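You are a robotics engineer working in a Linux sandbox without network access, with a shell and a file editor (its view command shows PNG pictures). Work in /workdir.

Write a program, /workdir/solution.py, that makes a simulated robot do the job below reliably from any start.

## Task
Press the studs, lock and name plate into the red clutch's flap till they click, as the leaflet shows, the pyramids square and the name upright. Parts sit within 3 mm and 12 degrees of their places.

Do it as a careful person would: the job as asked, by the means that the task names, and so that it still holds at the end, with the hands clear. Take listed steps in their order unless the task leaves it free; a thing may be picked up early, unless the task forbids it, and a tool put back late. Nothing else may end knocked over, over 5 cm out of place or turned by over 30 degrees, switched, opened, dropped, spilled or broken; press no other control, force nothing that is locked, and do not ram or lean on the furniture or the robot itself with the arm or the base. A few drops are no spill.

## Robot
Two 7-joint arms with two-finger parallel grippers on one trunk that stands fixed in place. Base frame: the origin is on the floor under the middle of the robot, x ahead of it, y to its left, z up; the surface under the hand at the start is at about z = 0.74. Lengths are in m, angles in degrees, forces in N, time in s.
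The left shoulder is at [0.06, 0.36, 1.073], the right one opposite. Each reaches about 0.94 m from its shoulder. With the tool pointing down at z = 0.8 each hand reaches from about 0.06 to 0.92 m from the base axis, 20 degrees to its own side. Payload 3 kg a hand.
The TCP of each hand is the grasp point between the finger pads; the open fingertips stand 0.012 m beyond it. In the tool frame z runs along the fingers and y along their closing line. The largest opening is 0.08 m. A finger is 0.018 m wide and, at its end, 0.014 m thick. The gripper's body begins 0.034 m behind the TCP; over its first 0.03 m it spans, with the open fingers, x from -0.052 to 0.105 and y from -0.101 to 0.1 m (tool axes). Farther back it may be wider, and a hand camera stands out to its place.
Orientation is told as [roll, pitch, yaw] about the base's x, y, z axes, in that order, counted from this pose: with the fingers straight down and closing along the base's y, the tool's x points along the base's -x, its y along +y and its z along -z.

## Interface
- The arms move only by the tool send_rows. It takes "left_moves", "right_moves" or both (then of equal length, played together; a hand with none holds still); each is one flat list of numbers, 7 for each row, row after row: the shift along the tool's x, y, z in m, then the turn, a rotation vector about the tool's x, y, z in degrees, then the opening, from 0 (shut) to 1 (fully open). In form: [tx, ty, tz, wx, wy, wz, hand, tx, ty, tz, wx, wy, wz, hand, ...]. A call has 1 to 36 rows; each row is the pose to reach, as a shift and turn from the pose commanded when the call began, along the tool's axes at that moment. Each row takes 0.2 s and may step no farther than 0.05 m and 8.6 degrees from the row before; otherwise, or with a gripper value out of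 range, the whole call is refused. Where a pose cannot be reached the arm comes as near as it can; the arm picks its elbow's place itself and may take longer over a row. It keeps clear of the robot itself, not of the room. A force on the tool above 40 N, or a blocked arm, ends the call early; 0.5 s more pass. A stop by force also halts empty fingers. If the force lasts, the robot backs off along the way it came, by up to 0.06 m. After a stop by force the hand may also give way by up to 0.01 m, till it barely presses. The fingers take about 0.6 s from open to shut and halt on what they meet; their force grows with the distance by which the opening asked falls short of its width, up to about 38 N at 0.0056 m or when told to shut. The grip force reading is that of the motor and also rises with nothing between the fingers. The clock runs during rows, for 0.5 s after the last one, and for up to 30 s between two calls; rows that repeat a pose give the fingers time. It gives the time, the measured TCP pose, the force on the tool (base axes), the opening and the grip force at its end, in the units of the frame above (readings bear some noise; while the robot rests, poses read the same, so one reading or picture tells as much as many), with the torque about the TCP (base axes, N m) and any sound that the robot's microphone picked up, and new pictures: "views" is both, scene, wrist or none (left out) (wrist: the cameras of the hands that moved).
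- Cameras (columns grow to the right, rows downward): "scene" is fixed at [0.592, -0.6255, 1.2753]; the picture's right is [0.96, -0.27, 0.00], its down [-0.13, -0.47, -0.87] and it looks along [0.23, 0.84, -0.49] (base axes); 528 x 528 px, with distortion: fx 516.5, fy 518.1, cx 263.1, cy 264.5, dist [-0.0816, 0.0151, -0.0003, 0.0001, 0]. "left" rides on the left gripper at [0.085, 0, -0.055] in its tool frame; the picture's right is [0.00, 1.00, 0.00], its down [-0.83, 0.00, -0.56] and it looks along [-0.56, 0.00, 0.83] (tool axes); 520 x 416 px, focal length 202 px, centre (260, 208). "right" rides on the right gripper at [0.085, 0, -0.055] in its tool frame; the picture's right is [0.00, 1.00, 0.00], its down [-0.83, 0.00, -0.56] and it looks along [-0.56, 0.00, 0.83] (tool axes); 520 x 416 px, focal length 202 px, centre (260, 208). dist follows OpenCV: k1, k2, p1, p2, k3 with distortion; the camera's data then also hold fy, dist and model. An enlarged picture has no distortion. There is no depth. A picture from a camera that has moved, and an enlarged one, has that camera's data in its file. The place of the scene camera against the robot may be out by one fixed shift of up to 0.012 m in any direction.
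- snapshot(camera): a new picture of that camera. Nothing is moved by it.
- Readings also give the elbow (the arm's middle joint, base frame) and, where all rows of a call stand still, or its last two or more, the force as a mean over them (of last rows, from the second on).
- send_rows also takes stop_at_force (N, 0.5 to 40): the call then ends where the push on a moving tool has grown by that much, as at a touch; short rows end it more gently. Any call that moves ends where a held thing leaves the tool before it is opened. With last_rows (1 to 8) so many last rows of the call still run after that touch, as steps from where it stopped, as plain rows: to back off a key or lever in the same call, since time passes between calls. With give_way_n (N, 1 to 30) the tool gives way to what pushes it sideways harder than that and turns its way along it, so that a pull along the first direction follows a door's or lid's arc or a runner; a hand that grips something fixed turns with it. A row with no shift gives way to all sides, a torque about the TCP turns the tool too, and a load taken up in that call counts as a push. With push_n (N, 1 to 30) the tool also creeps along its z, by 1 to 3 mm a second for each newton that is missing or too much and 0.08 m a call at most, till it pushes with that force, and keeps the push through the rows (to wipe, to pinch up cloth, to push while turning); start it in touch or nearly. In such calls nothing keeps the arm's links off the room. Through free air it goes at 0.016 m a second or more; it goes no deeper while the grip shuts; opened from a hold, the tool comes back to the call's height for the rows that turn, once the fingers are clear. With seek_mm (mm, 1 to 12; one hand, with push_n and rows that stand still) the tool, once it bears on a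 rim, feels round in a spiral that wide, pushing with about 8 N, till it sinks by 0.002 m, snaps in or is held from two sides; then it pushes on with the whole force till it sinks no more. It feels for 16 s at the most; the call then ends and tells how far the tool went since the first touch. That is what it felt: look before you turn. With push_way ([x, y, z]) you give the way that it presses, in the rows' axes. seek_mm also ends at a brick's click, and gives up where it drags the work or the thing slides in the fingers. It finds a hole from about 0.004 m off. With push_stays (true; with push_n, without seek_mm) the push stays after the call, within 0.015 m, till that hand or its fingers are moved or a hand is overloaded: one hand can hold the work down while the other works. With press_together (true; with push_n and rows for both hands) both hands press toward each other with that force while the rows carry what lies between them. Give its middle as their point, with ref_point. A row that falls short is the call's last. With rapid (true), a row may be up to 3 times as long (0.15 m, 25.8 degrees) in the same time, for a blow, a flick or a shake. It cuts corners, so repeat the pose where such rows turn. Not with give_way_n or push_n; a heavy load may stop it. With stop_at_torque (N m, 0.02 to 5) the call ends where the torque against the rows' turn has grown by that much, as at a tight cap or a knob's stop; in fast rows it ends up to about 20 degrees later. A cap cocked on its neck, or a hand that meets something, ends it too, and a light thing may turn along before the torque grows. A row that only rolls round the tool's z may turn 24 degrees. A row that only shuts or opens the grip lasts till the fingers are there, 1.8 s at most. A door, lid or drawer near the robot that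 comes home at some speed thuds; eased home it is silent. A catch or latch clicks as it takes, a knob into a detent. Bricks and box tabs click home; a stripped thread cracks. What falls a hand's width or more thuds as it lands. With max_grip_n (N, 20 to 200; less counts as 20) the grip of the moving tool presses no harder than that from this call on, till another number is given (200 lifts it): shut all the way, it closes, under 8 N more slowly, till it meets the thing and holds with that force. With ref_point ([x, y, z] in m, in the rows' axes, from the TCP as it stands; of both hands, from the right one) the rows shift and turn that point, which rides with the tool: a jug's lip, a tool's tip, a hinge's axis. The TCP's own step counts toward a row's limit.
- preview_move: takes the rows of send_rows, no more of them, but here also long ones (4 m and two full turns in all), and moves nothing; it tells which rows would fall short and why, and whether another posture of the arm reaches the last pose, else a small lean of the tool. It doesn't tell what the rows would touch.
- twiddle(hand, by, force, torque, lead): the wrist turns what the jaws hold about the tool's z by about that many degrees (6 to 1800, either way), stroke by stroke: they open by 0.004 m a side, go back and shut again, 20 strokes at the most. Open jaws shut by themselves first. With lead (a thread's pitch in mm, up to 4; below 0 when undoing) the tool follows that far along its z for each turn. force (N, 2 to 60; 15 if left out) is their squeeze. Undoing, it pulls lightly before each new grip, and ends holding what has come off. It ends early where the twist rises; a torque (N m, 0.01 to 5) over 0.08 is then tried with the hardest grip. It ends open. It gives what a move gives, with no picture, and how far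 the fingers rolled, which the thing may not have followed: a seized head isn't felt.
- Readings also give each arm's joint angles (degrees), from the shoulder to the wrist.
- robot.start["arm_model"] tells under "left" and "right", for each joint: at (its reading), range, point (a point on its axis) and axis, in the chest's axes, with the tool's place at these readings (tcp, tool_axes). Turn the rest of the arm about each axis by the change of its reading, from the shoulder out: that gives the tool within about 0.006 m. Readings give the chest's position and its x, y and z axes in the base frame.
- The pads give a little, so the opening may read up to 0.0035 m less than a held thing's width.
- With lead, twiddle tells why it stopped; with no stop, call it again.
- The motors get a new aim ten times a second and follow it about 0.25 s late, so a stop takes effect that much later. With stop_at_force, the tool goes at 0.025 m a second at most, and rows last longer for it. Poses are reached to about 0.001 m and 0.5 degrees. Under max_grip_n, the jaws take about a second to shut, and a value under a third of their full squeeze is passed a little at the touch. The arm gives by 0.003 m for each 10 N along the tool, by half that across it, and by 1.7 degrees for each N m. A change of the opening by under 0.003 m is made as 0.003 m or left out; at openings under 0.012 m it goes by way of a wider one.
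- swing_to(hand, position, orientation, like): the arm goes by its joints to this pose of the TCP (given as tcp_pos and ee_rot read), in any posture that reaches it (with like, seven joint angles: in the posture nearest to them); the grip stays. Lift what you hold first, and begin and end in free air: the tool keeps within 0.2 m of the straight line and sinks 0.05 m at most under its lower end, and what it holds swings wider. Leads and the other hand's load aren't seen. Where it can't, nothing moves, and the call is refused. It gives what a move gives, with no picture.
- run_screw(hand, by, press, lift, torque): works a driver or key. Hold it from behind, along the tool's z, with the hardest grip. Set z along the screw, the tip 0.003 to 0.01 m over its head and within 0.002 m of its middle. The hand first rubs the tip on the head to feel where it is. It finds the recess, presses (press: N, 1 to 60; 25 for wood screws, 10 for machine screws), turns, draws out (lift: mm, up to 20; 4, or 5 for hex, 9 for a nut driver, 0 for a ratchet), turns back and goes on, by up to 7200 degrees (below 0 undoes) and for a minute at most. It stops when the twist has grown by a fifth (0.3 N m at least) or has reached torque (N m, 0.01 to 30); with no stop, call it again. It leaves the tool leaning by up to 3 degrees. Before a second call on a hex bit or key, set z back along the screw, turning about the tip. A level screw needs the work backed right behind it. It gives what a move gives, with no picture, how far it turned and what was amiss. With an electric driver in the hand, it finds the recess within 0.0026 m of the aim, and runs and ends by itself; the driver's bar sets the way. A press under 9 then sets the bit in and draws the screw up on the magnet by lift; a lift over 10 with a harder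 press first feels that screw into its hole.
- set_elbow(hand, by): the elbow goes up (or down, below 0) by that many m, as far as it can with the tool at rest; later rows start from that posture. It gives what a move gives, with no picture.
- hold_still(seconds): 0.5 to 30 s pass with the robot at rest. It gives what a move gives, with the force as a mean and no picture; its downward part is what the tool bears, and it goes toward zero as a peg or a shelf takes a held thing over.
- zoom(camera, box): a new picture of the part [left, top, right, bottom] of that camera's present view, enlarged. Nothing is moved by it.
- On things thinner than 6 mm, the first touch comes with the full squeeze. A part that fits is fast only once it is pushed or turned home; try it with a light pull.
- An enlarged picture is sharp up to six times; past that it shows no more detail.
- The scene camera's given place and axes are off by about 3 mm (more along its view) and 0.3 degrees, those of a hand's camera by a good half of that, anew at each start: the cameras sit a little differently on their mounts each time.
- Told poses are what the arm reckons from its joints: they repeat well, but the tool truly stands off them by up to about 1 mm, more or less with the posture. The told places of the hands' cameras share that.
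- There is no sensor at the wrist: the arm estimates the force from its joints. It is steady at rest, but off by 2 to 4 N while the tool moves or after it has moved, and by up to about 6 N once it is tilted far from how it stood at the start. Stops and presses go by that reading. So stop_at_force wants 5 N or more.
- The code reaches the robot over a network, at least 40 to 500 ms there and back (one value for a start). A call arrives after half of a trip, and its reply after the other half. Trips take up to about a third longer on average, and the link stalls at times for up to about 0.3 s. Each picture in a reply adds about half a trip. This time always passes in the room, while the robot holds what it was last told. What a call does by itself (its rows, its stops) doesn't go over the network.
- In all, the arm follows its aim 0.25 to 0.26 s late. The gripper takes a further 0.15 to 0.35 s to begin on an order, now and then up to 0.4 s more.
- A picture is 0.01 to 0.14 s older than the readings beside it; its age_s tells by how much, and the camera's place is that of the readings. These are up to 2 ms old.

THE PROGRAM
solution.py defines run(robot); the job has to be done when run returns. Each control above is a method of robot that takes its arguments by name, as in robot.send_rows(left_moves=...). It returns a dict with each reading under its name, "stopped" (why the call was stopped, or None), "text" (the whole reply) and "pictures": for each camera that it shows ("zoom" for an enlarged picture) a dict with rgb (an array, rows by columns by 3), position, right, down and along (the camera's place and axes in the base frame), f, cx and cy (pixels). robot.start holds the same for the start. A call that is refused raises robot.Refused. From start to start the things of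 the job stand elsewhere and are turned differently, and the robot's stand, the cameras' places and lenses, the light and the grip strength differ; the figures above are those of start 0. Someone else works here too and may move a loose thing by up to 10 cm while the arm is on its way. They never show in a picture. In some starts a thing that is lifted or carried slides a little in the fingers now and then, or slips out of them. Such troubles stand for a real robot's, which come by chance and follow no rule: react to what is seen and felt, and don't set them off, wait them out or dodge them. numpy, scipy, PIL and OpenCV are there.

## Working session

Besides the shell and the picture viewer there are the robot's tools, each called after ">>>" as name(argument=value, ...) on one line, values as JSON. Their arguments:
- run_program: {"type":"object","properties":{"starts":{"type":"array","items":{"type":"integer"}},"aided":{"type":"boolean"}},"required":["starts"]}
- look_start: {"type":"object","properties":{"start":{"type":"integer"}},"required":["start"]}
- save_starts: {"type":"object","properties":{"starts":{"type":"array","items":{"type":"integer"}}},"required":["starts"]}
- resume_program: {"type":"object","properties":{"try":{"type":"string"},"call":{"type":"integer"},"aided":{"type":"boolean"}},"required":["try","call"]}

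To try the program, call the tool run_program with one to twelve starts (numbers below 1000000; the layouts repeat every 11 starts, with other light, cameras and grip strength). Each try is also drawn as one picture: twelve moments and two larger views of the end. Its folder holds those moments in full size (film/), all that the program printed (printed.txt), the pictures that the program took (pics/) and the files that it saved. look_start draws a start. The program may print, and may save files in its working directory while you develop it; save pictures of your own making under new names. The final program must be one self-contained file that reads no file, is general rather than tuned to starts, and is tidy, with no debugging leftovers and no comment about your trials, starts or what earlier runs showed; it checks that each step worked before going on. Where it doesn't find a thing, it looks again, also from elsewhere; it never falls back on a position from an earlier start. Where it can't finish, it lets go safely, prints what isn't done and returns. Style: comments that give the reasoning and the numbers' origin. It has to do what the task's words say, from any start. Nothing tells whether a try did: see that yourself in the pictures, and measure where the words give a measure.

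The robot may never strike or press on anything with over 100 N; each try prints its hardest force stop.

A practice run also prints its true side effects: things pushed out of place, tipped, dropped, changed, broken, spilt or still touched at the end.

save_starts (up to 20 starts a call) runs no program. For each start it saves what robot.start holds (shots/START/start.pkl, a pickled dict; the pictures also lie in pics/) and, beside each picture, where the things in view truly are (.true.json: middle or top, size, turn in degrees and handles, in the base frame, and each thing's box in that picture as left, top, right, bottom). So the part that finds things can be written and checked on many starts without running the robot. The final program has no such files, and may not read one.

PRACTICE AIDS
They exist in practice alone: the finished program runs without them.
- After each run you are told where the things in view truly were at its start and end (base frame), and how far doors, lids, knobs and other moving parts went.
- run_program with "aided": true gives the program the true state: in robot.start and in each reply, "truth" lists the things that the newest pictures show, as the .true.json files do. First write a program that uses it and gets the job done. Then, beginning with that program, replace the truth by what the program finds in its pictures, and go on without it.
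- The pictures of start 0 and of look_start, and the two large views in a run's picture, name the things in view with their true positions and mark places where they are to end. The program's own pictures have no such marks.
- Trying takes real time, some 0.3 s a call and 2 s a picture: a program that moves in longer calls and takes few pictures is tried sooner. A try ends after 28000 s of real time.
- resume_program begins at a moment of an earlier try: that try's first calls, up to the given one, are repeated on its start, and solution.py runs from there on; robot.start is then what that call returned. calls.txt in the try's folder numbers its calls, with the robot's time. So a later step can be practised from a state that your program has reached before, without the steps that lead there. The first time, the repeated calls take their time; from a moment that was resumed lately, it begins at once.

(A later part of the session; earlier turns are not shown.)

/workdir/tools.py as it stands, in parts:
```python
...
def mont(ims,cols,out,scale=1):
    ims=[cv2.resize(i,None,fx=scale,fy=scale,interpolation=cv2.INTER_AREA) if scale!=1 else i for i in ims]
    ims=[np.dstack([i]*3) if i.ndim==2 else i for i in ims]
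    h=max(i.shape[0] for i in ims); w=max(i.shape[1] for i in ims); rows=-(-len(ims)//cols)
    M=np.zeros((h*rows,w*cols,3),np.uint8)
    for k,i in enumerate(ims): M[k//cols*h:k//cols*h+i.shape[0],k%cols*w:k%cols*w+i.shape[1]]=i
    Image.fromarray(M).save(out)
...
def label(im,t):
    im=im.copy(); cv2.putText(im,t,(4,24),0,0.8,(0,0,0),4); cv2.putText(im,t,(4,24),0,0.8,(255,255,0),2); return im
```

```bash
cd /workdir && cat devtail.py exp10.py lib.py lg.sh build.sh tools.py t12.py t20.py t11.py
```

```text
# ---- development logging
import pickle
np.set_printoptions(precision=1, suppress=True, linewidth=220)
LOG, WATCH, TEXT = [], [], []


def say(*a):
    TEXT.append(" ".join(str(x) for x in a))
    open("log.txt", "a").write(TEXT[-1] + "\n")


class watched:
    def __init__(s, robot):
        s.robot, s.start, s.Refused, s.truth, s.calls, s.last, s.shot = robot, robot.start, robot.Refused, [], 0, robot.start, None
        WATCH[:] = [s]

    def __getattr__(s, name):
        def call(**kw):
            r = getattr(s.robot, name)(**kw)
            s.calls += 1
            if r.get("pictures"):
                s.truth = r.get("truth", [])
                s.shot = list(r["pictures"].values())[0]
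            if "time" in r and name not in ("zoom", "snapshot"):
                s.last = r
                open("q.txt", "a").write(f"{s.calls} {name} " + " | ".join(f"{r[h + '_tcp_pos']} {r[h + '_ee_rot']} {r[h + '_joint angles']}" for h in ("left", "right")) + "\n")
                extra = [l for l in r["text"].split("\n") if not l.startswith(("left_", "right_", "time", "chest", "left joints", "right joints", "stops so far"))
                         and "changed by as much as was asked" not in l and l != "heard: snap"]
                if extra:
                    say(f"   [{s.calls}] {r['time']}", extra)
            return r
        return call

    def save(s):
        pickle.dump(LOG, open("log.pkl", "wb"))


def note(tag, picture=None, **kw):
    w = WATCH[0]
    out, rec = [], dict(tag=tag, call=w.calls, time=w.last["time"])
    for k, v in kw.items():
        if k == "text":
            continue
        if k == "force":
            out.append(f"F={w.last['left_contact_force']},{w.last['right_contact_force']}")
            continue
        if isinstance(v, Kind):
            v = v.name
        if isinstance(v, Pose):
            rec[k] = (v.p, v.R)
            out.append(f"{k}={v.p * 1000}/{wrap(v.yaw):.1f}")
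            continue
        rec[k] = v
        out.append(f"{k}={v * 1000 if k == 'held' else round(float(v), 2) if isinstance(v, float) else v}".replace("\n", ""))
    if picture is not None:
        shot = {k: v for k, v in w.shot.items() if k != "rgb"}
        shot["jpg"] = cv2.imencode(".jpg", w.shot["rgb"][..., ::-1], [cv2.IMWRITE_JPEG_QUALITY, 97, cv2.IMWRITE_JPEG_SAMPLING_FACTOR, cv2.IMWRITE_JPEG_SAMPLING_FACTOR_444])[1]
        mount = picture.tool.inverse() * picture.camera
        rec.update(shot=shot, tool=(picture.tool.p, picture.tool.R), mount=(mount.p, mount.R), opening=picture.opening, truth=w.truth)
        if "part" in kw and w.truth:
            T = [t for t in w.truth if t["name"] == kw["kind"].name]
            if T:
                t = min(T, key=lambda t: np.linalg.norm(np.array(t["centre"]) - kw["part"].p))
                base = np.array([*t["centre"][:2], t["foot_top_z"][0] + PIN])
                if t["tilt"] > 10:
                    base = np.array(t["centre"]) - kw["part"].R[:, 2] * (kw["kind"].height - PIN) / 2
                out.append(f"TRUE-part={(base - kw['part'].p) * 1000} yaw {t['yaw']} tilt {t['tilt']}")
        if "flap" in kw and w.truth:
            for t in w.truth:
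                if t["name"] == "box clutch":
                    out.append(f"TRUE-flap={(np.array([t['centre'][0] + .009, t['centre'][1], t['foot_top_z'][1]]) - kw['flap'].p) * 1000} yaw {t['yaw']}")
    LOG.append(rec)
    rec["q"] = [w.last[h + "_joint angles"] for h in ("left", "right")]
    say(f"[{w.calls}] {w.last['time']} {tag}", *out)


# practice only: let go of each part once, somewhere on its way, to exercise the recovery
import os, re
NUMBER = int(re.findall(r"start(\d+)", os.getcwd())[-1])
RNG = np.random.default_rng(NUMBER)
ONLY = [[CONE], [NAME, LOCK], [DOME], [PYRAMID]][NUMBER % 4] if not 200 <= NUMBER < 300 else STEPS
_give, _lay = Job.give, Job.lay_down


def give(self, part, leg):
    hand = leg.hand
    if not getattr(part, "born", False) and part in FIRST:
        FIRST.remove(part)
        top = Pose(np.r_[hand.aim.p[:2], self.flap.p[2] + CRUISE], hand.aim.R)
        f = RNG.choice([0, 0.03, 0.1, 0.3, 0.6, 0.9]) if NUMBER < 8 else RNG.random() ** 1.5
        goal = self.flap(leg.place.on_flap.p + [0, 0, CRUISE])
        hand.glide(top)
        if NUMBER >= 300:
            end = np.sign(part.pose.p[1] - self.flap.p[1])
            spot = self.flap([RNG.uniform(-0.045, 0.03), end * (0.102 + part.kind.half[1]), 0.008])
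            low = Pose(spot - hand.aim.R @ hand.load.p, hand.aim.R)
            hand.glide(low.moved(0.02 * UP), low)
            self.misses = 2
        elif f:
            hand.glide(top.moved(f * (goal - top.p) + [*RNG.normal(size=2) * 0.003, 0]))
        note("DROP", kind=part.kind, f=float(f), at=hand.tool.p * 1000)
        hand.gap = hand.opening + 0.008
        hand.send([hand.aim])
        hand.gap = 0
        hand.send([hand.aim])
    return _give(self, part, leg)


def work(self):
    self.prepare()
    FIRST[:] = [part for part in self.parts if not 200 <= NUMBER < 300 or RNG.random() < 0.3]
    for kind in ONLY:
        try:
            self.complete(kind)
        except Trouble as t:
            print("FAILED", t)
            self.free_hands()


FIRST = []
SPARE_TRIES = SPARE_TRIES if 200 <= NUMBER < 300 else 30
Job.give, Job.work = give, work
import re,pickle,time,sys
exec("\n".join(l for f in ('p1_kit','p2_vision','p3_arm','p4_plan','p5_job') for l in open(f+'.py').read().split("\n") if not l.endswith('# DEV')))
np.set_printoptions(precision=1,suppress=True,linewidth=200)
class R0: start=pickle.load(open('shots/0/start.pkl','rb'))
def world(yc):
    job=Job(R0); job.flap=level([.795,yc,.7908]); z=.7643
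    job.parts=[Part(PYRAMID,level([.771,yc+y,z])) for y in (.166,.212,.258,.304)]+[Part(DOME,level([.771,yc-y,z])) for y in (.166,.212,.258,.304)]
    job.parts+=[Part(CONE,level([.851,yc+y,z])) for y in (.179,.225,.271)]+[Part(LOCK,level([.851,yc-.189,z])),Part(NAME,level([.851,yc-.275,z]))]
    return job
def step(job,kind,show=False):
    t=time.time(); part,legs=Planner(job,kind).next_route()
    if show: print(f"{kind.name:12s} {time.time()-t:.1f}s",part.pose.p*1000,[(l.hand.name,l.tilt,round(bearing(l.grip.R[:,0])),l.heading,l.place and (l.place.on_flap.p[:2]*1000).tolist(),round(float(l.cost),1)) for l in legs])
    place=legs[-1].place; place.part=part; part.home=True; part.pose=job.flap*place.on_flap; part.stray=False
from tools import logs, mont, label
import glob,os
def pic(r): return Picture(r['shot'],Pose(*r['tool']),Pose(*r['mount']),r['opening'])
KIND={k.name:k for k in STEPS}
def cases(names):
    for d in sorted(glob.glob('runs/0[23][0-9]_start*/log.pkl')):
        run=d.split('/')[1]
        if int(run[:3])<24: continue
        L=logs(run); flap=None; known={}
        for r in L:
            if r['tag']=='flap': flap=Pose(*r['flap'])
            if r['tag'] in('search','top') and r['kind'] in names and r.get('truth'):
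                yield run,r,flap
def setup(r,flap):
    kind=KIND[r['kind']]; job=world(flap.p[1]); job.flap=flap; parts=[]; stray=[]
    for t in r['truth']:
        if t['name'] in KIND:
            k=KIND[t['name']]; c=np.array(t['centre']); base=c-(k.height-PIN)/2*UP
            onrail=any(apart(p.pose.p,c)<.007 and p.kind is k for p in job.parts) and abs(base[2]-.764)<.002
            inflap=abs(base[2]-.7905)<.0025
            if t['tilt']<12 and (onrail or inflap): parts.append(Part(k,level(base)))
            elif k is kind: stray.append(c)
    parts+=[p for p in job.parts if all(apart(p.pose.p,q.pose.p)>.01 for q in parts) and not pic(r).shows(p.pose.p[None]).all()]
    job.parts=parts
    return kind,job,stray
#!/bin/bash
# lg.sh run from to [pattern]
awk -v a=$2 -v b=$3 '{match($0,/\[[0-9]+\]/); n=substr($0,RSTART+1,RLENGTH-2)+0; if(n>=a&&n<=b)print}' /workdir/runs/$1/log.txt | grep -v " side" | grep -E "${4:-.}" | sed -E 's/point=\[[^]]*\]//; s/ F=.*//; s/kind=//; s/ +/ /g' | cut -c1-${W:-210}
#!/bin/bash
# build.sh dev -> solution.py with logging; build.sh -> the clean program
cd /workdir
if [ "$1" = dev ]; then cat p[1-9]_*.py devtail.py > solution.py; else cat p[1-9]_*.py | grep -v '# DEV$' > solution.py; fi
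python3 -m py_compile solution.py && wc -l solution.py
import json, numpy as np, cv2
from PIL import Image
def load(path):
    c=json.load(open(path.replace('.png','.json')))
    c={k:(np.array(v) if isinstance(v,list) else v) for k,v in c.items()}
    c['rgb']=np.array(Image.open(path).convert('RGB')); return c
def onplane(c,uv,z):
    uv=np.asarray(uv,float)
    d=c['along']+((uv[...,:1]-c['cx'])*c['right']+(uv[...,1:]-c['cy'])*c['down'])/c['f']
    return c['position']+d*((z-c['position'][2])/d[...,2:])
import pickle
def data(s): return pickle.load(open(f'/workdir/runs/009_start{s}/data.pkl','rb'))
def mont(ims,cols,out,scale=1):
    ims=[cv2.resize(i,None,fx=scale,fy=scale,interpolation=cv2.INTER_AREA) if scale!=1 else i for i in ims]
    ims=[np.dstack([i]*3) if i.ndim==2 else i for i in ims]
    h=max(i.shape[0] for i in ims); w=max(i.shape[1] for i in ims); rows=-(-len(ims)//cols)
    M=np.zeros((h*rows,w*cols,3),np.uint8)
    for k,i in enumerate(ims): M[k//cols*h:k//cols*h+i.shape[0],k%cols*w:k%cols*w+i.shape[1]]=i
    Image.fromarray(M).save(out)
def logs(run):
    L=pickle.load(open(f'/workdir/runs/{run}/log.pkl','rb'))
    for r in L:
        if 'shot' in r: r['shot']['rgb']=cv2.imdecode(r['shot']['jpg'],1)[...,::-1].copy()
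    return L
def label(im,t):
    im=im.copy(); cv2.putText(im,t,(4,24),0,0.8,(0,0,0),4); cv2.putText(im,t,(4,24),0,0.8,(255,255,0),2); return im
import sys
from tools import *
run=sys.argv[1]; a,b=int(sys.argv[2]),int(sys.argv[3]); tags=sys.argv[4].split(',') if len(sys.argv)>4 else None
L=[r for r in logs(run) if 'shot' in r and a<=r['call']<=b and (not tags or r['tag'] in tags)]
mont([label(r['shot']['rgb'],f"{r['call']} {r['tag']}") for r in L],min(4,len(L)),'v/m.png',0.9 if len(L)<=8 else 0.7)
exec(open('lib.py').read().replace("    return max(map(refined, seeds), key=lambda pair: pair[1])","    res=list(map(refined,seeds)); DBG[:]=[(round(angle(s.R[:,2],UP)),round(angle(p.R[:,2],UP)),round(float(f),2),p) for s,(p,f) in zip(seeds,res)]; return max(res,key=lambda pair:pair[1])")) if False else None
import re
src="\n".join(l for f in ('p1_kit','p2_vision') for l in open(f+'.py').read().split("\n"))
exec(open('lib.py').read())
DBG=[]
exec(src[src.index("def fit_pose"):src.index("def fit_near")].replace("    return max(map(refined, seeds), key=lambda pair: pair[1])","    res=list(map(refined,seeds)); DBG[:]=[(round(angle(s.R[:,2],UP)),round(angle(p.R[:,2],UP)),round(float(f),2),p) for s,(p,f) in zip(seeds,res)]; return max(res,key=lambda pair:pair[1])"))
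out=[]
for a in sys.argv[1:]:
    run,call=a.split(':'); call=int(call); L=logs(run)
    i=[k for k,r in enumerate(L) if r['tag']=='lying' and r['call']==call][0]; r=L[i]; kind=KIND[r['kind']]
    P=[pic(x) for x in L[i-4:i]]; flap=Pose(*[x for x in L[:i] if x['tag']=='flap'][-1]['flap'])
    _,job,stray=setup(L[i-4],flap)
    point=min(L[i-4]['points']/1000,key=lambda q:apart(q,r['part'][0]))
    point=triangulate(P,kind,point,job.parts,job.blocks(point))
    pose,fit=fit_lying(P,kind,point,job.blocks(point,.08))
    print(a,point*1000,[d[:3] for d in DBG],'core',pose(CORE)*1000, 'true',stray[0]*1000)
    for p in P:
        S=Sight(p,kind,point); im=cv2.resize((np.clip((np.dstack([p.sample(p.rgb[...,k],S.corner+S.step*np.moveaxis(np.mgrid[:S.size,:S.size][::-1],0,-1)) for k in range(3)]))/255,0,1)**.5*255).astype(np.uint8),None,fx=3,fy=3)
        _,y,x,_=S.lines(pose)
        for u,v in zip(x,y): cv2.circle(im,(int(u*3),int(v*3)),1,(0,255,0),-1)
        out.append(im)
mont(out,4,'v/m.png',0.8)
exec(open('t10.py').read().split("if __name__")[0])
from multiprocessing import Pool
REST={CONE:(0,45,90,124),DOME:(0,43,90,162,180),PYRAMID:(0,43,90,137),NAME:(0,40,90,180),LOCK:(0,27,90,180)}
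def rest(job,kind,xy,R):
    pose=Pose(np.r_[xy,0.9],R); pts=pose(kind.points)
    B=job.blocks(pose.p)
    tops=np.max([np.where(b.beside(pts)==0,b.top.p[2],0) for b in B],0)
    return pose.moved(-(pts[:,2]-tops).min()*UP), np.ptp(tops)
def one(seed):
    rng=np.random.default_rng(seed); yc=rng.choice([.122,.022,-.028]); job=world(yc)
    n=rng.integers(13); seq=[k for k in STEPS for _ in k.places]
    for k in seq[:n]: step(job,k)
    kind=seq[n]; part,legs=Planner(job,kind).next_route(); job.parts.remove(part)
    while True:
        f=rng.choice([0,0,0,.3,.6,1]); xy=(part.pose.p*(1-f)+f*job.flap(legs[0].place.on_flap.p))[:2]+rng.normal(size=2)*0.018
        if seed>=1000: xy=job.flap([rng.uniform(-.06,.07),np.sign(part.pose.p[1]-yc)*rng.uniform(.105,.14),0])[:2]
        T=rng.choice(REST[kind]); yaw=rng.uniform(0,360) if len(kind.pins)==1 else rng.normal()*25
        pose,uneven=rest(job,kind,xy,turn('z',yaw)@turn('y',T*rng.choice([-1,1])))
        if uneven==0 and pose.p[2]<0.803 and all(apart(p.pose.p,xy)>0.017+p.kind.half[1]/2 for p in job.parts): break
    out=f"{seed} yc {yc} {kind.name:12s} at {(pose.p-job.flap.p)*1000} tilt {T} yaw {wrap(yaw):.0f}:"; t=time.time()
    for i in range(6):
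        p=Part(kind,pose,stray=True); job.parts.append(p)
        _,legs=Planner(job,kind).next_route()
        if not legs[0] or (i==0 and len(sys.argv)>3):
            t1=time.time(); w=Planner(job,kind).drag(p)
            if not w: out+=" STUCK"; break
            out+=f" DRAG {w[0].name[0]} off {angle(w[1].R[:,2],-UP):.0f} out {w[0].outward(w[1]):.0f} by {w[2]*1000} {time.time()-t1:.1f}s"; job.parts.remove(p)
            pose,_=rest(job,kind,(pose.p+w[2])[:2],pose.R); continue
        l=legs[0]; tool=pose*l.grip
        if l.place: out+=f" -> {l.hand.name[0]} out {l.hand.outward(tool):.0f} off {angle(tool.R[:,2],-UP):.0f} legs {len(legs)} OK"; break
        job.parts.remove(p); spot=job.flap(CLEARING)
        R=lean(bearing(spot-l.hand.shoulder)+70*l.hand.side,l.tilt)@l.grip.R.T
        t2=angle(R[:,2],UP); 
        out+=f" [{l.hand.name[0]} out {l.hand.outward(tool):.0f} {np.degrees(np.arcsin(-tool.R[2,0]))*-1:.0f}>{l.tilt:.0f} roll {np.degrees(np.arcsin(tool.R[2,1])):.0f} x,d {(l.grip.inverse()(CORE)[::2]*[1000,-1000]+[0,12])} left {t2:.0f} c{l.cost:.1f}]"
        new=min(REST[kind],key=lambda r:abs(r-t2)-(15 if r==REST[kind][1] else 0))
        ax=np.cross(UP,R[:,2]); ax/=np.linalg.norm(ax)+1e-9
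        R=spin(ax*(new-t2))@R
        if kind is PYRAMID and new: R=turn('z',bearing(R[:,2]))@turn('y',new)
        pose,_=rest(job,kind,spot[:2],R)
    else: out+=" LOOP"
    return out+f" ({time.time()-t:.0f}s)"
if __name__=='__main__':
    for o in Pool(2).map(one,range(int(sys.argv[1]),int(sys.argv[2]))): print(o)
```

```bash
cd /workdir && for s in 1003 1007 1009; do echo == $s; cat runs/032_start$s/printed.txt; ls runs/032_start$s/pics | grep png | tr '\n' ' '; echo; done; sed -n 125,205p runs/032_start1003/calls.txt | cut -c1-200
```

```text
== 1003
Trying again, as the part slipped out of the right hand.
Trying again, as the fingers met something on the way to the name plate.
A name plate is nowhere to be seen.
Stopped, as not every name plate has clicked home.
Not done: 1 x name plate, 1 x turn lock, 4 x dome stud, 4 x pyramid stud.
000_left.png 000_right.png 000_scene.png 003_left.png 006_right.png 007_zoom.png 008_zoom.png 012_zoom.png 025_zoom.png 029_zoom.png 033_zoom.png 040_zoom.png 049_zoom.png 055_zoom.png 065_zoom.png 071_zoom.png 081_zoom.png 092_zoom.png 096_right.png 098_zoom.png 100_zoom.png 102_zoom.png 104_zoom.png 107_zoom.png 120_left.png 122_zoom.png 124_zoom.png 126_zoom.png 128_zoom.png 131_zoom.png 141_left.png 143_zoom.png 145_zoom.png 147_zoom.png 150_zoom.png 153_zoom.png 163_left.png 165_left.png 167_zoom.png 169_zoom.png 171_zoom.png 174_zoom.png 177_zoom.png 180_zoom.png 182_left.png 184_left.png 186_left.png 188_left.png 192_right.png 195_left.png 198_right.png 200_zoom.png 
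== 1007
Trying again, as the part slipped out of the left hand.
Trying again, as the part slipped out of the right hand.
Trying again, as the fingers did not close on the turn lock.
Trying again, as the fingers did not close on the turn lock.
Trying again, as the fingers did not close on the turn lock.
Trying again, as the fingers did not close on the turn lock.
Trying again, as the fingers did not close on the turn lock.
Trying again, as the fingers did not close on the turn lock.
Trying again, as the fingers did not close on the turn lock.
Trying again, as the fingers did not close on the turn lock.
Trying again, as the fingers did not close on the turn lock.
Trying again, as the fingers did not close on the turn lock.
Trying again, as the fingers did not close on the turn lock.
Trying again, as the fingers did not close on the turn lock.
Stopped, as not every turn lock has clicked home.
Not done: 1 x turn lock, 4 x dome stud, 4 x pyramid stud.
000_left.png 000_right.png 000_scene.png 003_left.png 006_right.png 007_zoom.png 008_zoom.png 011_zoom.png 025_zoom.png 029_zoom.png 033_zoom.png 040_zoom.png 049_zoom.png 059_zoom.png 061_left.png 063_zoom.png 066_zoom.png 068_zoom.png 070_zoom.png 078_left.png 080_zoom.png 083_zoom.png 085_zoom.png 087_zoom.png 090_zoom.png 101_left.png 103_zoom.png 105_zoom.png 107_zoom.png 110_zoom.png 113_zoom.png 123_left.png 125_zoom.png 128_zoom.png 130_zoom.png 132_zoom.png 135_zoom.png 140_zoom.png 148_zoom.png 154_zoom.png 163_zoom.png 169_zoom.png 176_zoom.png 183_zoom.png 192_zoom.png 202_zoom.png 205_right.png 207_zoom.png 209_zoom.png 212_zoom.png 214_zoom.png 217_zoom.png 229_left.png 231_zoom.png 233_zoom.png 235_zoom.png 237_zoom.png 240_zoom.png 249_left.png 251_zoom.png 254_zoom.png 256_zoom.png 258_zoom.png 260_zoom.png 267_zoom.png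 269_left.png 271_zoom.png 273_zoom.png 275_zoom.png 277_zoom.png 280_zoom.png 286_zoom.png 288_left.png 290_zoom.png 292_zoom.png 294_zoom.png 296_zoom.png 302_left.png 304_zoom.png 306_zoom.png 308_zoom.png 310_zoom.png 312_zoom.png 319_zoom.png 321_left.png 323_zoom.png 325_zoom.png 327_zoom.png 329_zoom.png 332_zoom.png 338_zoom.png 340_left.png 342_zoom.png 344_zoom.png 346_zoom.png 348_zoom.png 354_left.png 356_zoom.png 358_zoom.png 360_zoom.png 362_zoom.png 364_zoom.png 371_zoom.png 373_left.png 375_zoom.png 377_zoom.png 379_zoom.png 381_zoom.png 383_zoom.png 390_zoom.png 392_left.png 394_zoom.png 396_zoom.png 398_zoom.png 400_zoom.png 405_left.png 407_zoom.png 409_zoom.png 412_zoom.png 414_zoom.png 416_zoom.png 422_zoom.png 424_left.png 426_zoom.png 428_zoom.png 430_zoom.png 432_zoom.png 435_zoom.png 441_zoom.png 443_left.png 445_zoom.png 447_zoom.png 449_zoom.png 451_zoom.png 456_left.png 459_zoom.png 461_zoom.png 463_zoom.png 465_zoom.png 467_zoom.png 473_zoom.png 475_left.png 477_zoom.png 479_zoom.png 481_zoom.png 483_zoom.png 486_zoom.png 492_zoom.png 494_left.png 496_zoom.png 498_zoom.png 500_zoom.png 502_zoom.png 507_left.png 509_zoom.png 511_zoom.png 516_zoom.png 518_zoom.png 520_zoom.png 526_zoom.png 528_left.png 530_zoom.png 532_zoom.png 534_zoom.png 536_zoom.png 539_zoom.png 545_zoom.png 547_left.png 549_zoom.png 551_zoom.png 553_zoom.png 555_zoom.png 
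== 1009
Trying again, as the part slipped out of the right hand.
Trying again, as the fingers met something on the way to the turn lock.
Trying again, as the fingers met something on the way to the turn lock.
The fingers can't get at the turn lock at [ 0.928 -0.162  0.761].
Stopped, as not every turn lock has clicked home.
Not done: 1 x turn lock, 4 x dome stud, 4 x pyramid stud.
000_left.png 000_right.png 000_scene.png 003_left.png 006_right.png 007_zoom.png 008_zoom.png 011_zoom.png 025_zoom.png 029_zoom.png 033_zoom.png 039_zoom.png 048_zoom.png 054_zoom.png 063_zoom.png 069_zoom.png 079_zoom.png 085_zoom.png 094_zoom.png 105_zoom.png 108_right.png 111_zoom.png 113_zoom.png 115_zoom.png 117_zoom.png 120_zoom.png 127_zoom.png 132_right.png 134_zoom.png 136_zoom.png 138_zoom.png 140_zoom.png 143_zoom.png 148_zoom.png 152_right.png 154_zoom.png 156_zoom.png 158_zoom.png 160_zoom.png 167_right.png 169_zoom.png 171_zoom.png 173_zoom.png 176_zoom.png 
125 257.9 s zoom
126 260.1 s send_rows
127 261.8 s send_rows
128 263.1 s send_rows
129 270.3 s send_rows
130 272.2 s send_rows
131 273.4 s send_rows
132 274.8 s send_rows
133 278.4 s send_rows
134 278.4 s snapshot
135 280.2 s send_rows
136 280.3 s snapshot
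137 281.4 s send_rows
138 281.4 s zoom
139 282.9 s send_rows
140 283.0 s zoom
141 284.7 s send_rows
142 284.7 s zoom
143 286.7 s send_rows
144 286.8 s zoom
145 306.0 s send_rows
146 306.1 s zoom
147 308.6 s send_rows
148 311.3 s send_rows
149 311.4 s zoom
150 313.4 s send_rows
151 313.5 s snapshot
152 314.6 s send_rows
153 314.6 s snapshot
154 316.7 s send_rows
155 316.7 s snapshot
156 319.6 s send_rows
157 319.7 s snapshot
158 321.9 s send_rows
159 323.5 s send_rows
160 323.5 s snapshot
161 325.2 s send_rows
162 327.4 s send_rows
163 327.5 s snapshot
164 329.9 s send_rows
165 332.3 s send_rows
166 332.4 s snapshot
167 334.4 s send_rows
168 334.4 s zoom
169 337.4 s send_rows
```

```bash
cd /workdir && cat > t22.py <<'E'
import sys,glob
from tools import *
run=sys.argv[1]; a,b=int(sys.argv[2]),int(sys.argv[3])
fs=[f for f in sorted(glob.glob(f'runs/{run}/pics/*.png')) if a<=int(f.split('/')[-1][:3])<=b]
ims=[label(cv2.resize(np.array(Image.open(f).convert('RGB')),(520,416)),f.split('/')[-1][:-4]) for f in fs]
mont(ims,min(4,len(ims)),'v/m.png',0.9 if len(ims)<=8 else 0.75)
E
python3 t22.py 032_start1003 141 182
```

```text
(no output)
```

View /workdir/v/m.png

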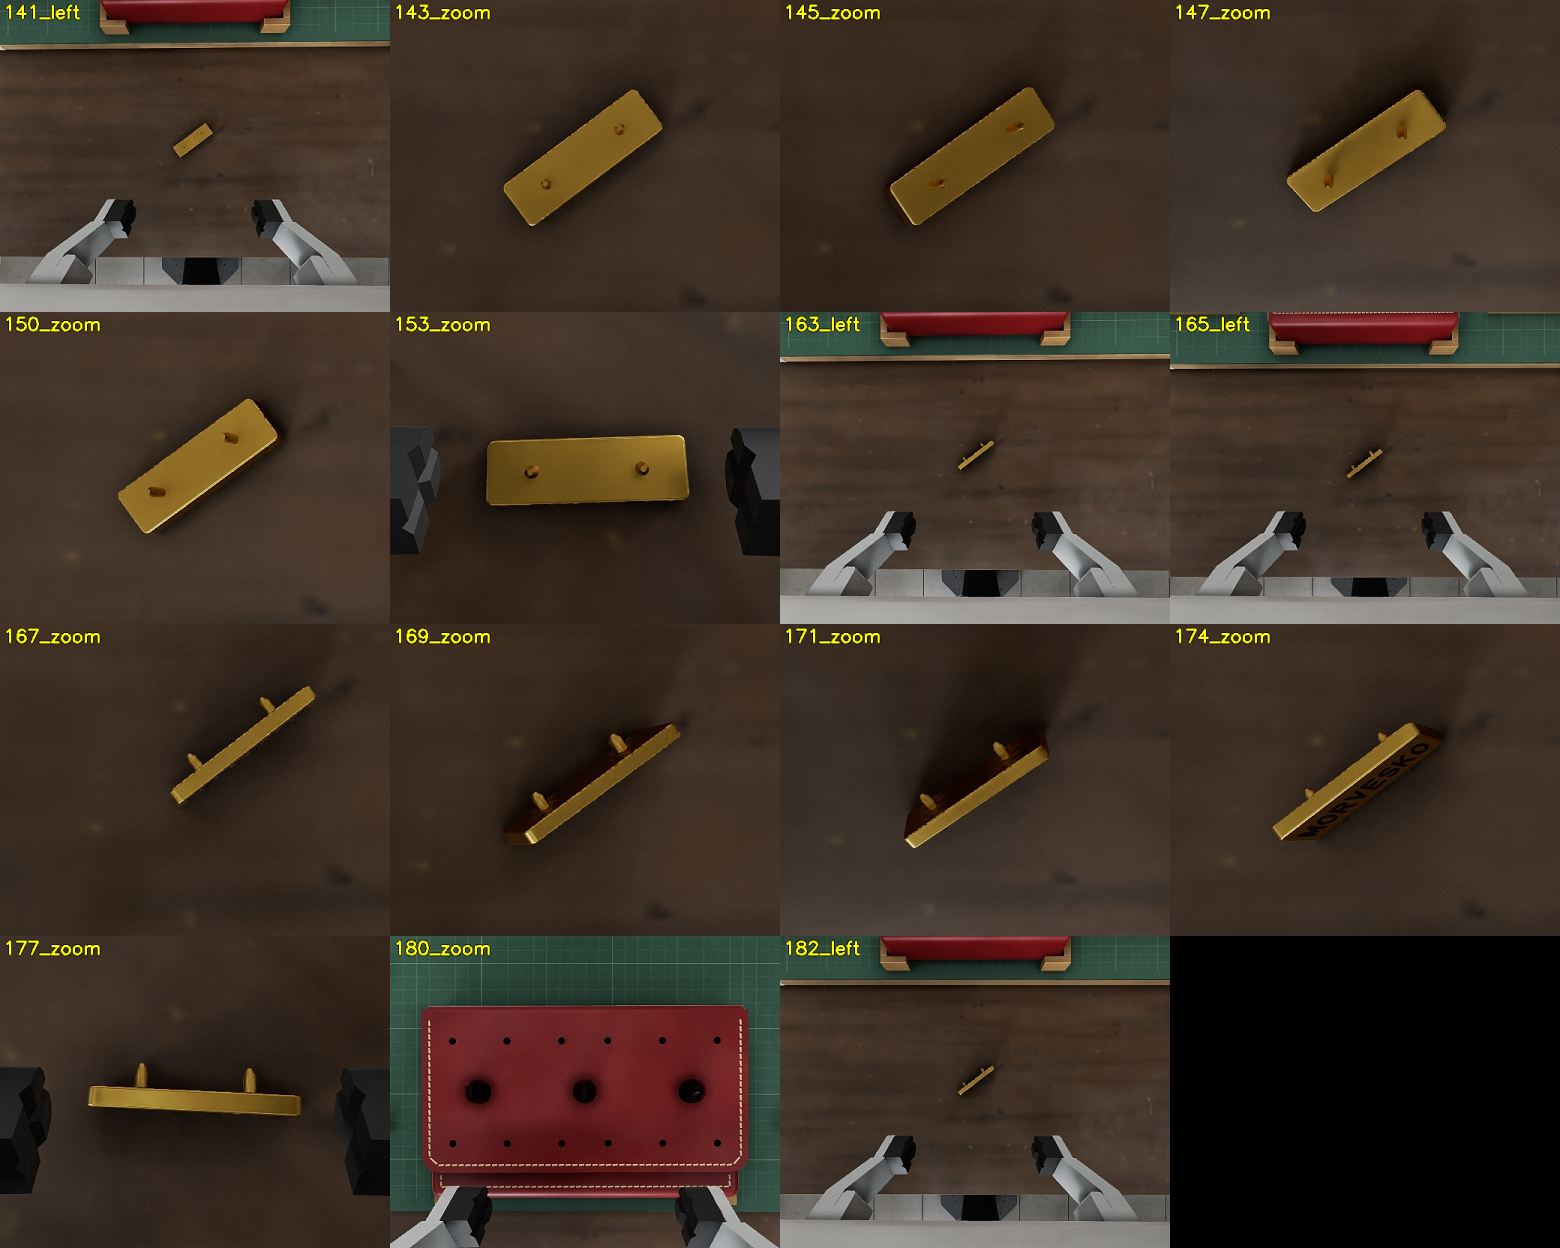

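```bash
cd /workdir && python3 t22.py 032_start1007 229 296
```

```text
(no output)
```

View /workdir/v/m.png

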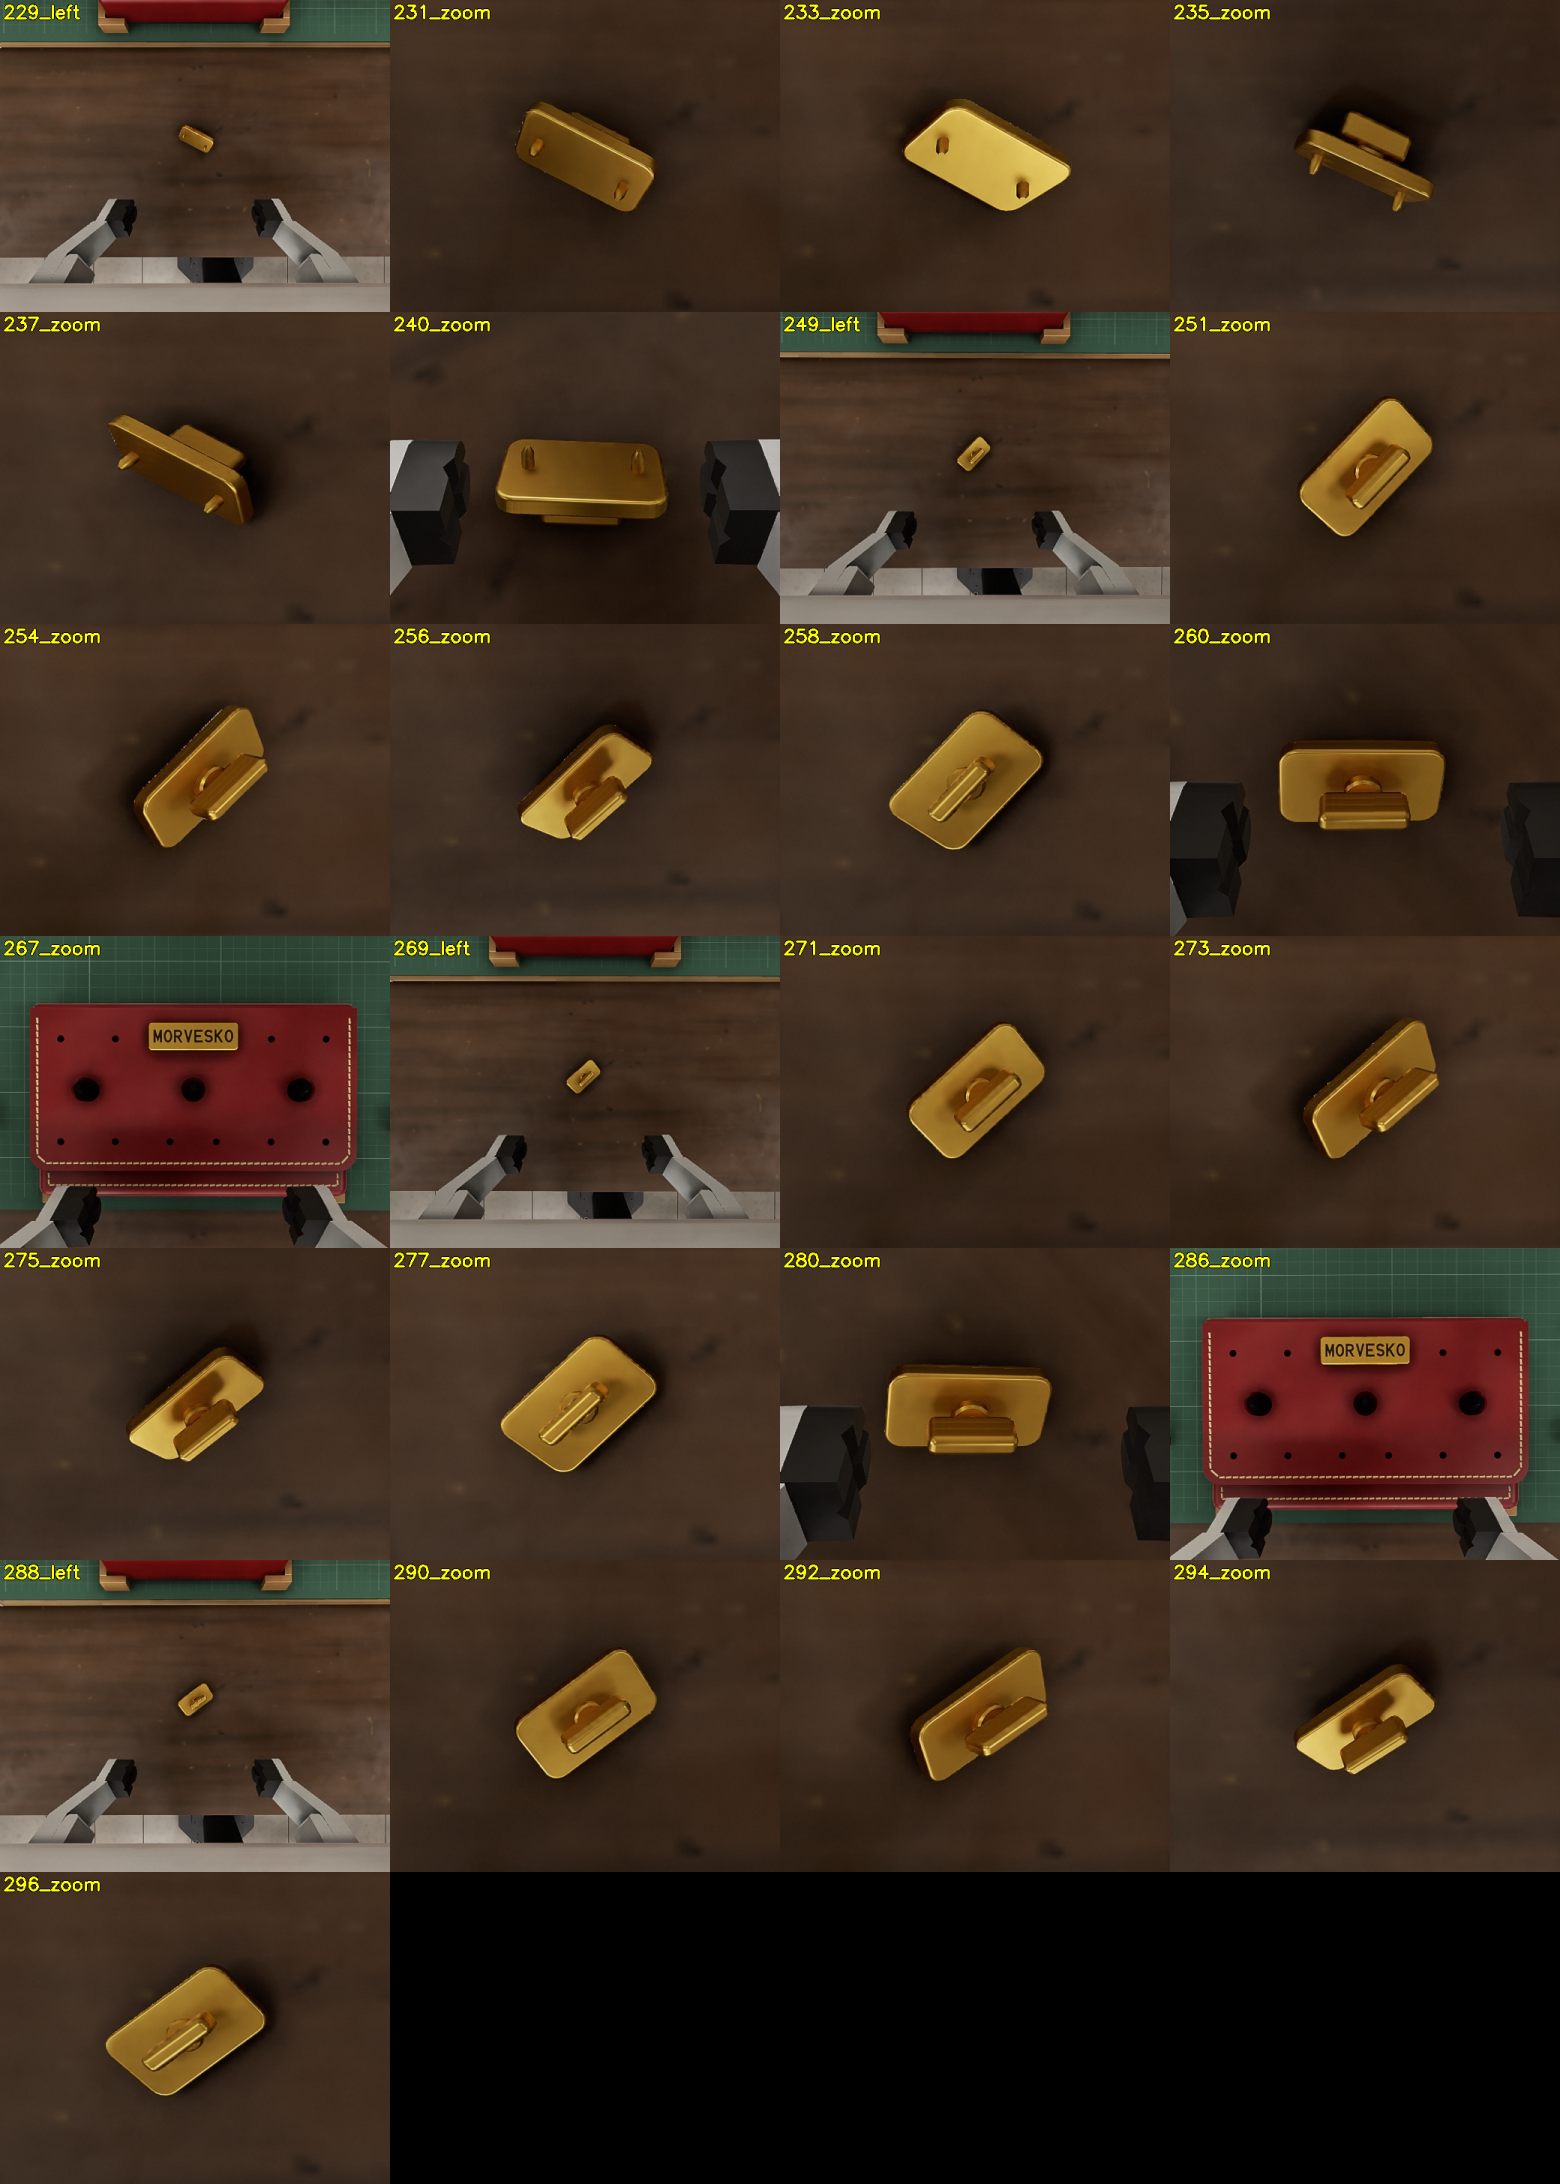

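```bash
cd /workdir && python3 t22.py 032_start1009 105 176; cat runs/032_start1007/calls.txt | awk '{printf "%s:%s ", $1, substr($4,1,4)}' | cut -c1-3000; echo; cat runs/032_start1009/calls.txt | awk '{printf "%s:%s ", $1, substr($4,1,4)}' | cut -c500-3000; ls runs/032_start1007
```

```text
1:send 2:snap 3:send 4:snap 5:zoom 6:zoom 7:send 8:send 9:zoom 10:send 11:send 12:send 13:send 14:send 15:send 16:send 17:send 18:send 19:zoom 20:send 21:send 22:zoom 23:send 24:send 25:zoom 26:send 27:send 28:send 29:send 30:zoom 31:send 32:send 33:send 34:send 35:send 36:send 37:zoom 38:send 39:send 40:send 41:send 42:send 43:send 44:send 45:zoom 46:send 47:snap 48:send 49:zoom 50:send 51:zoom 52:send 53:zoom 54:send 55:zoom 56:send 57:send 58:send 59:send 60:send 61:snap 62:send 63:zoom 64:send 65:zoom 66:send 67:zoom 68:send 69:zoom 70:send 71:zoom 72:send 73:send 74:send 75:send 76:send 77:send 78:send 79:send 80:snap 81:send 82:zoom 83:send 84:zoom 85:send 86:zoom 87:send 88:zoom 89:send 90:zoom 91:send 92:send 93:send 94:send 95:send 96:send 97:send 98:send 99:snap 100:send 101:zoom 102:send 103:zoom 104:send 105:zoom 106:send 107:zoom 108:send 109:zoom 110:send 111:send 112:send 113:send 114:zoom 115:send 116:send 117:send 118:send 119:send 120:send 121:zoom 122:send 123:send 124:send 125:send 126:zoom 127:send 128:send 129:send 130:send 131:send 132:send 133:send 134:zoom 135:send 136:send 137:send 138:send 139:zoom 140:send 141:send 142:send 143:send 144:send 145:send 146:zoom 147:send 148:send 149:send 150:send 151:send 152:zoom 153:send 154:send 155:send 156:send 157:send 158:send 159:send 160:zoom 161:send 162:send 163:send 164:send 165:send 166:send 167:send 168:send 169:zoom 170:send 171:send 172:snap 173:send 174:zoom 175:send 176:zoom 177:send 178:zoom 179:send 180:zoom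 181:send 182:zoom 183:send 184:send 185:send 186:send 187:send 188:send 189:send 190:send 191:send 192:send 193:snap 194:send 195:zoom 196:send 197:zoom 198:send 199:zoom 200:send 201:zoom 202:send 203:zoom 204:send 205:send 206:send 207:send 208:send 209:send 210:send 211:send 212:snap 213:send 214:zoom 215:send 216:zoom 217:send 218:zoom 219:send 220:zoom 221:send 222:zoom 223:send 224:send 225:send 226:send 227:send 228:zoom 229:send 230:snap 231:send 232:zoom 233:send 234:zoom 235:send 236:zoom 237:send 238:zoom 239:send 240:zoom 241:send 242:send 243:send 244:send 245:send 246:zoom 247:send 248:snap 249:send 250:zoom 251:send 252:zoom 253:send 254:zoom 255:send 256:zoom 257:send 258:send 259:send 260:send 261:snap 262:send 263:zoom 264:send 265:zoom 266:send 267:zoom 268:send 269:zoom 270:send 271:zoom 272:send 273:send 274:send 275:send 276:send 277:zoom 278:send 279:snap 280:send 281:zoom 282:send 283:zoom 284:send 285:zoom 286:send 287:zoom 288:send 289:zoom 290:send 291:send 292:send 293:send 294:send 295:zoom 296:send 297:snap 298:send 299:zoom 300:send 301:zoom 302:send 303:zoom 304:send 305:zoom 306:send 307:send 308:send 309:send 310:snap 311:send 312:zoom 313:send 314:zoom 315:send 316:zoom 317:send 318:zoom 319:send 320:zoom 321:send 322:send 323:send 324:send 325:send 326:zoom 327:send 328:snap 329:send 330:zoom 331:send 332:zoom 333:send 334:zoom 335:send 336:zoom 337:send 338:zoom 339:send 340:send 341:send 342:send 343:send 344:zoom 345:send 346

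end 65:send 66:send 67:zoom 68:send 69:send 70:send 71:send 72:send 73:send 74:zoom 75:send 76:send 77:send 78:send 79:send 80:send 81:send 82:send 83:zoom 84:send 85:send 86:snap 87:send 88:zoom 89:send 90:zoom 91:send 92:zoom 93:send 94:zoom 95:send 96:zoom 97:send 98:send 99:send 100:send 101:send 102:zoom 103:send 104:send 105:send 106:snap 107:send 108:zoom 109:send 110:zoom 111:send 112:zoom 113:send 114:zoom 115:send 116:zoom 117:send 118:send 119:send 120:send 121:zoom 122:send 123:send 124:snap 125:send 126:zoom 127:send 128:zoom 129:send 130:zoom 131:send 132:zoom 133:send 134:send 135:send 136:send 137:send 138:snap 139:send 140:zoom 141:send 142:zoom 143:send 144:zoom 145:send 146:zoom 147:send 
calls.txt
film
film.png
pics
printed.txt
solution.py
```

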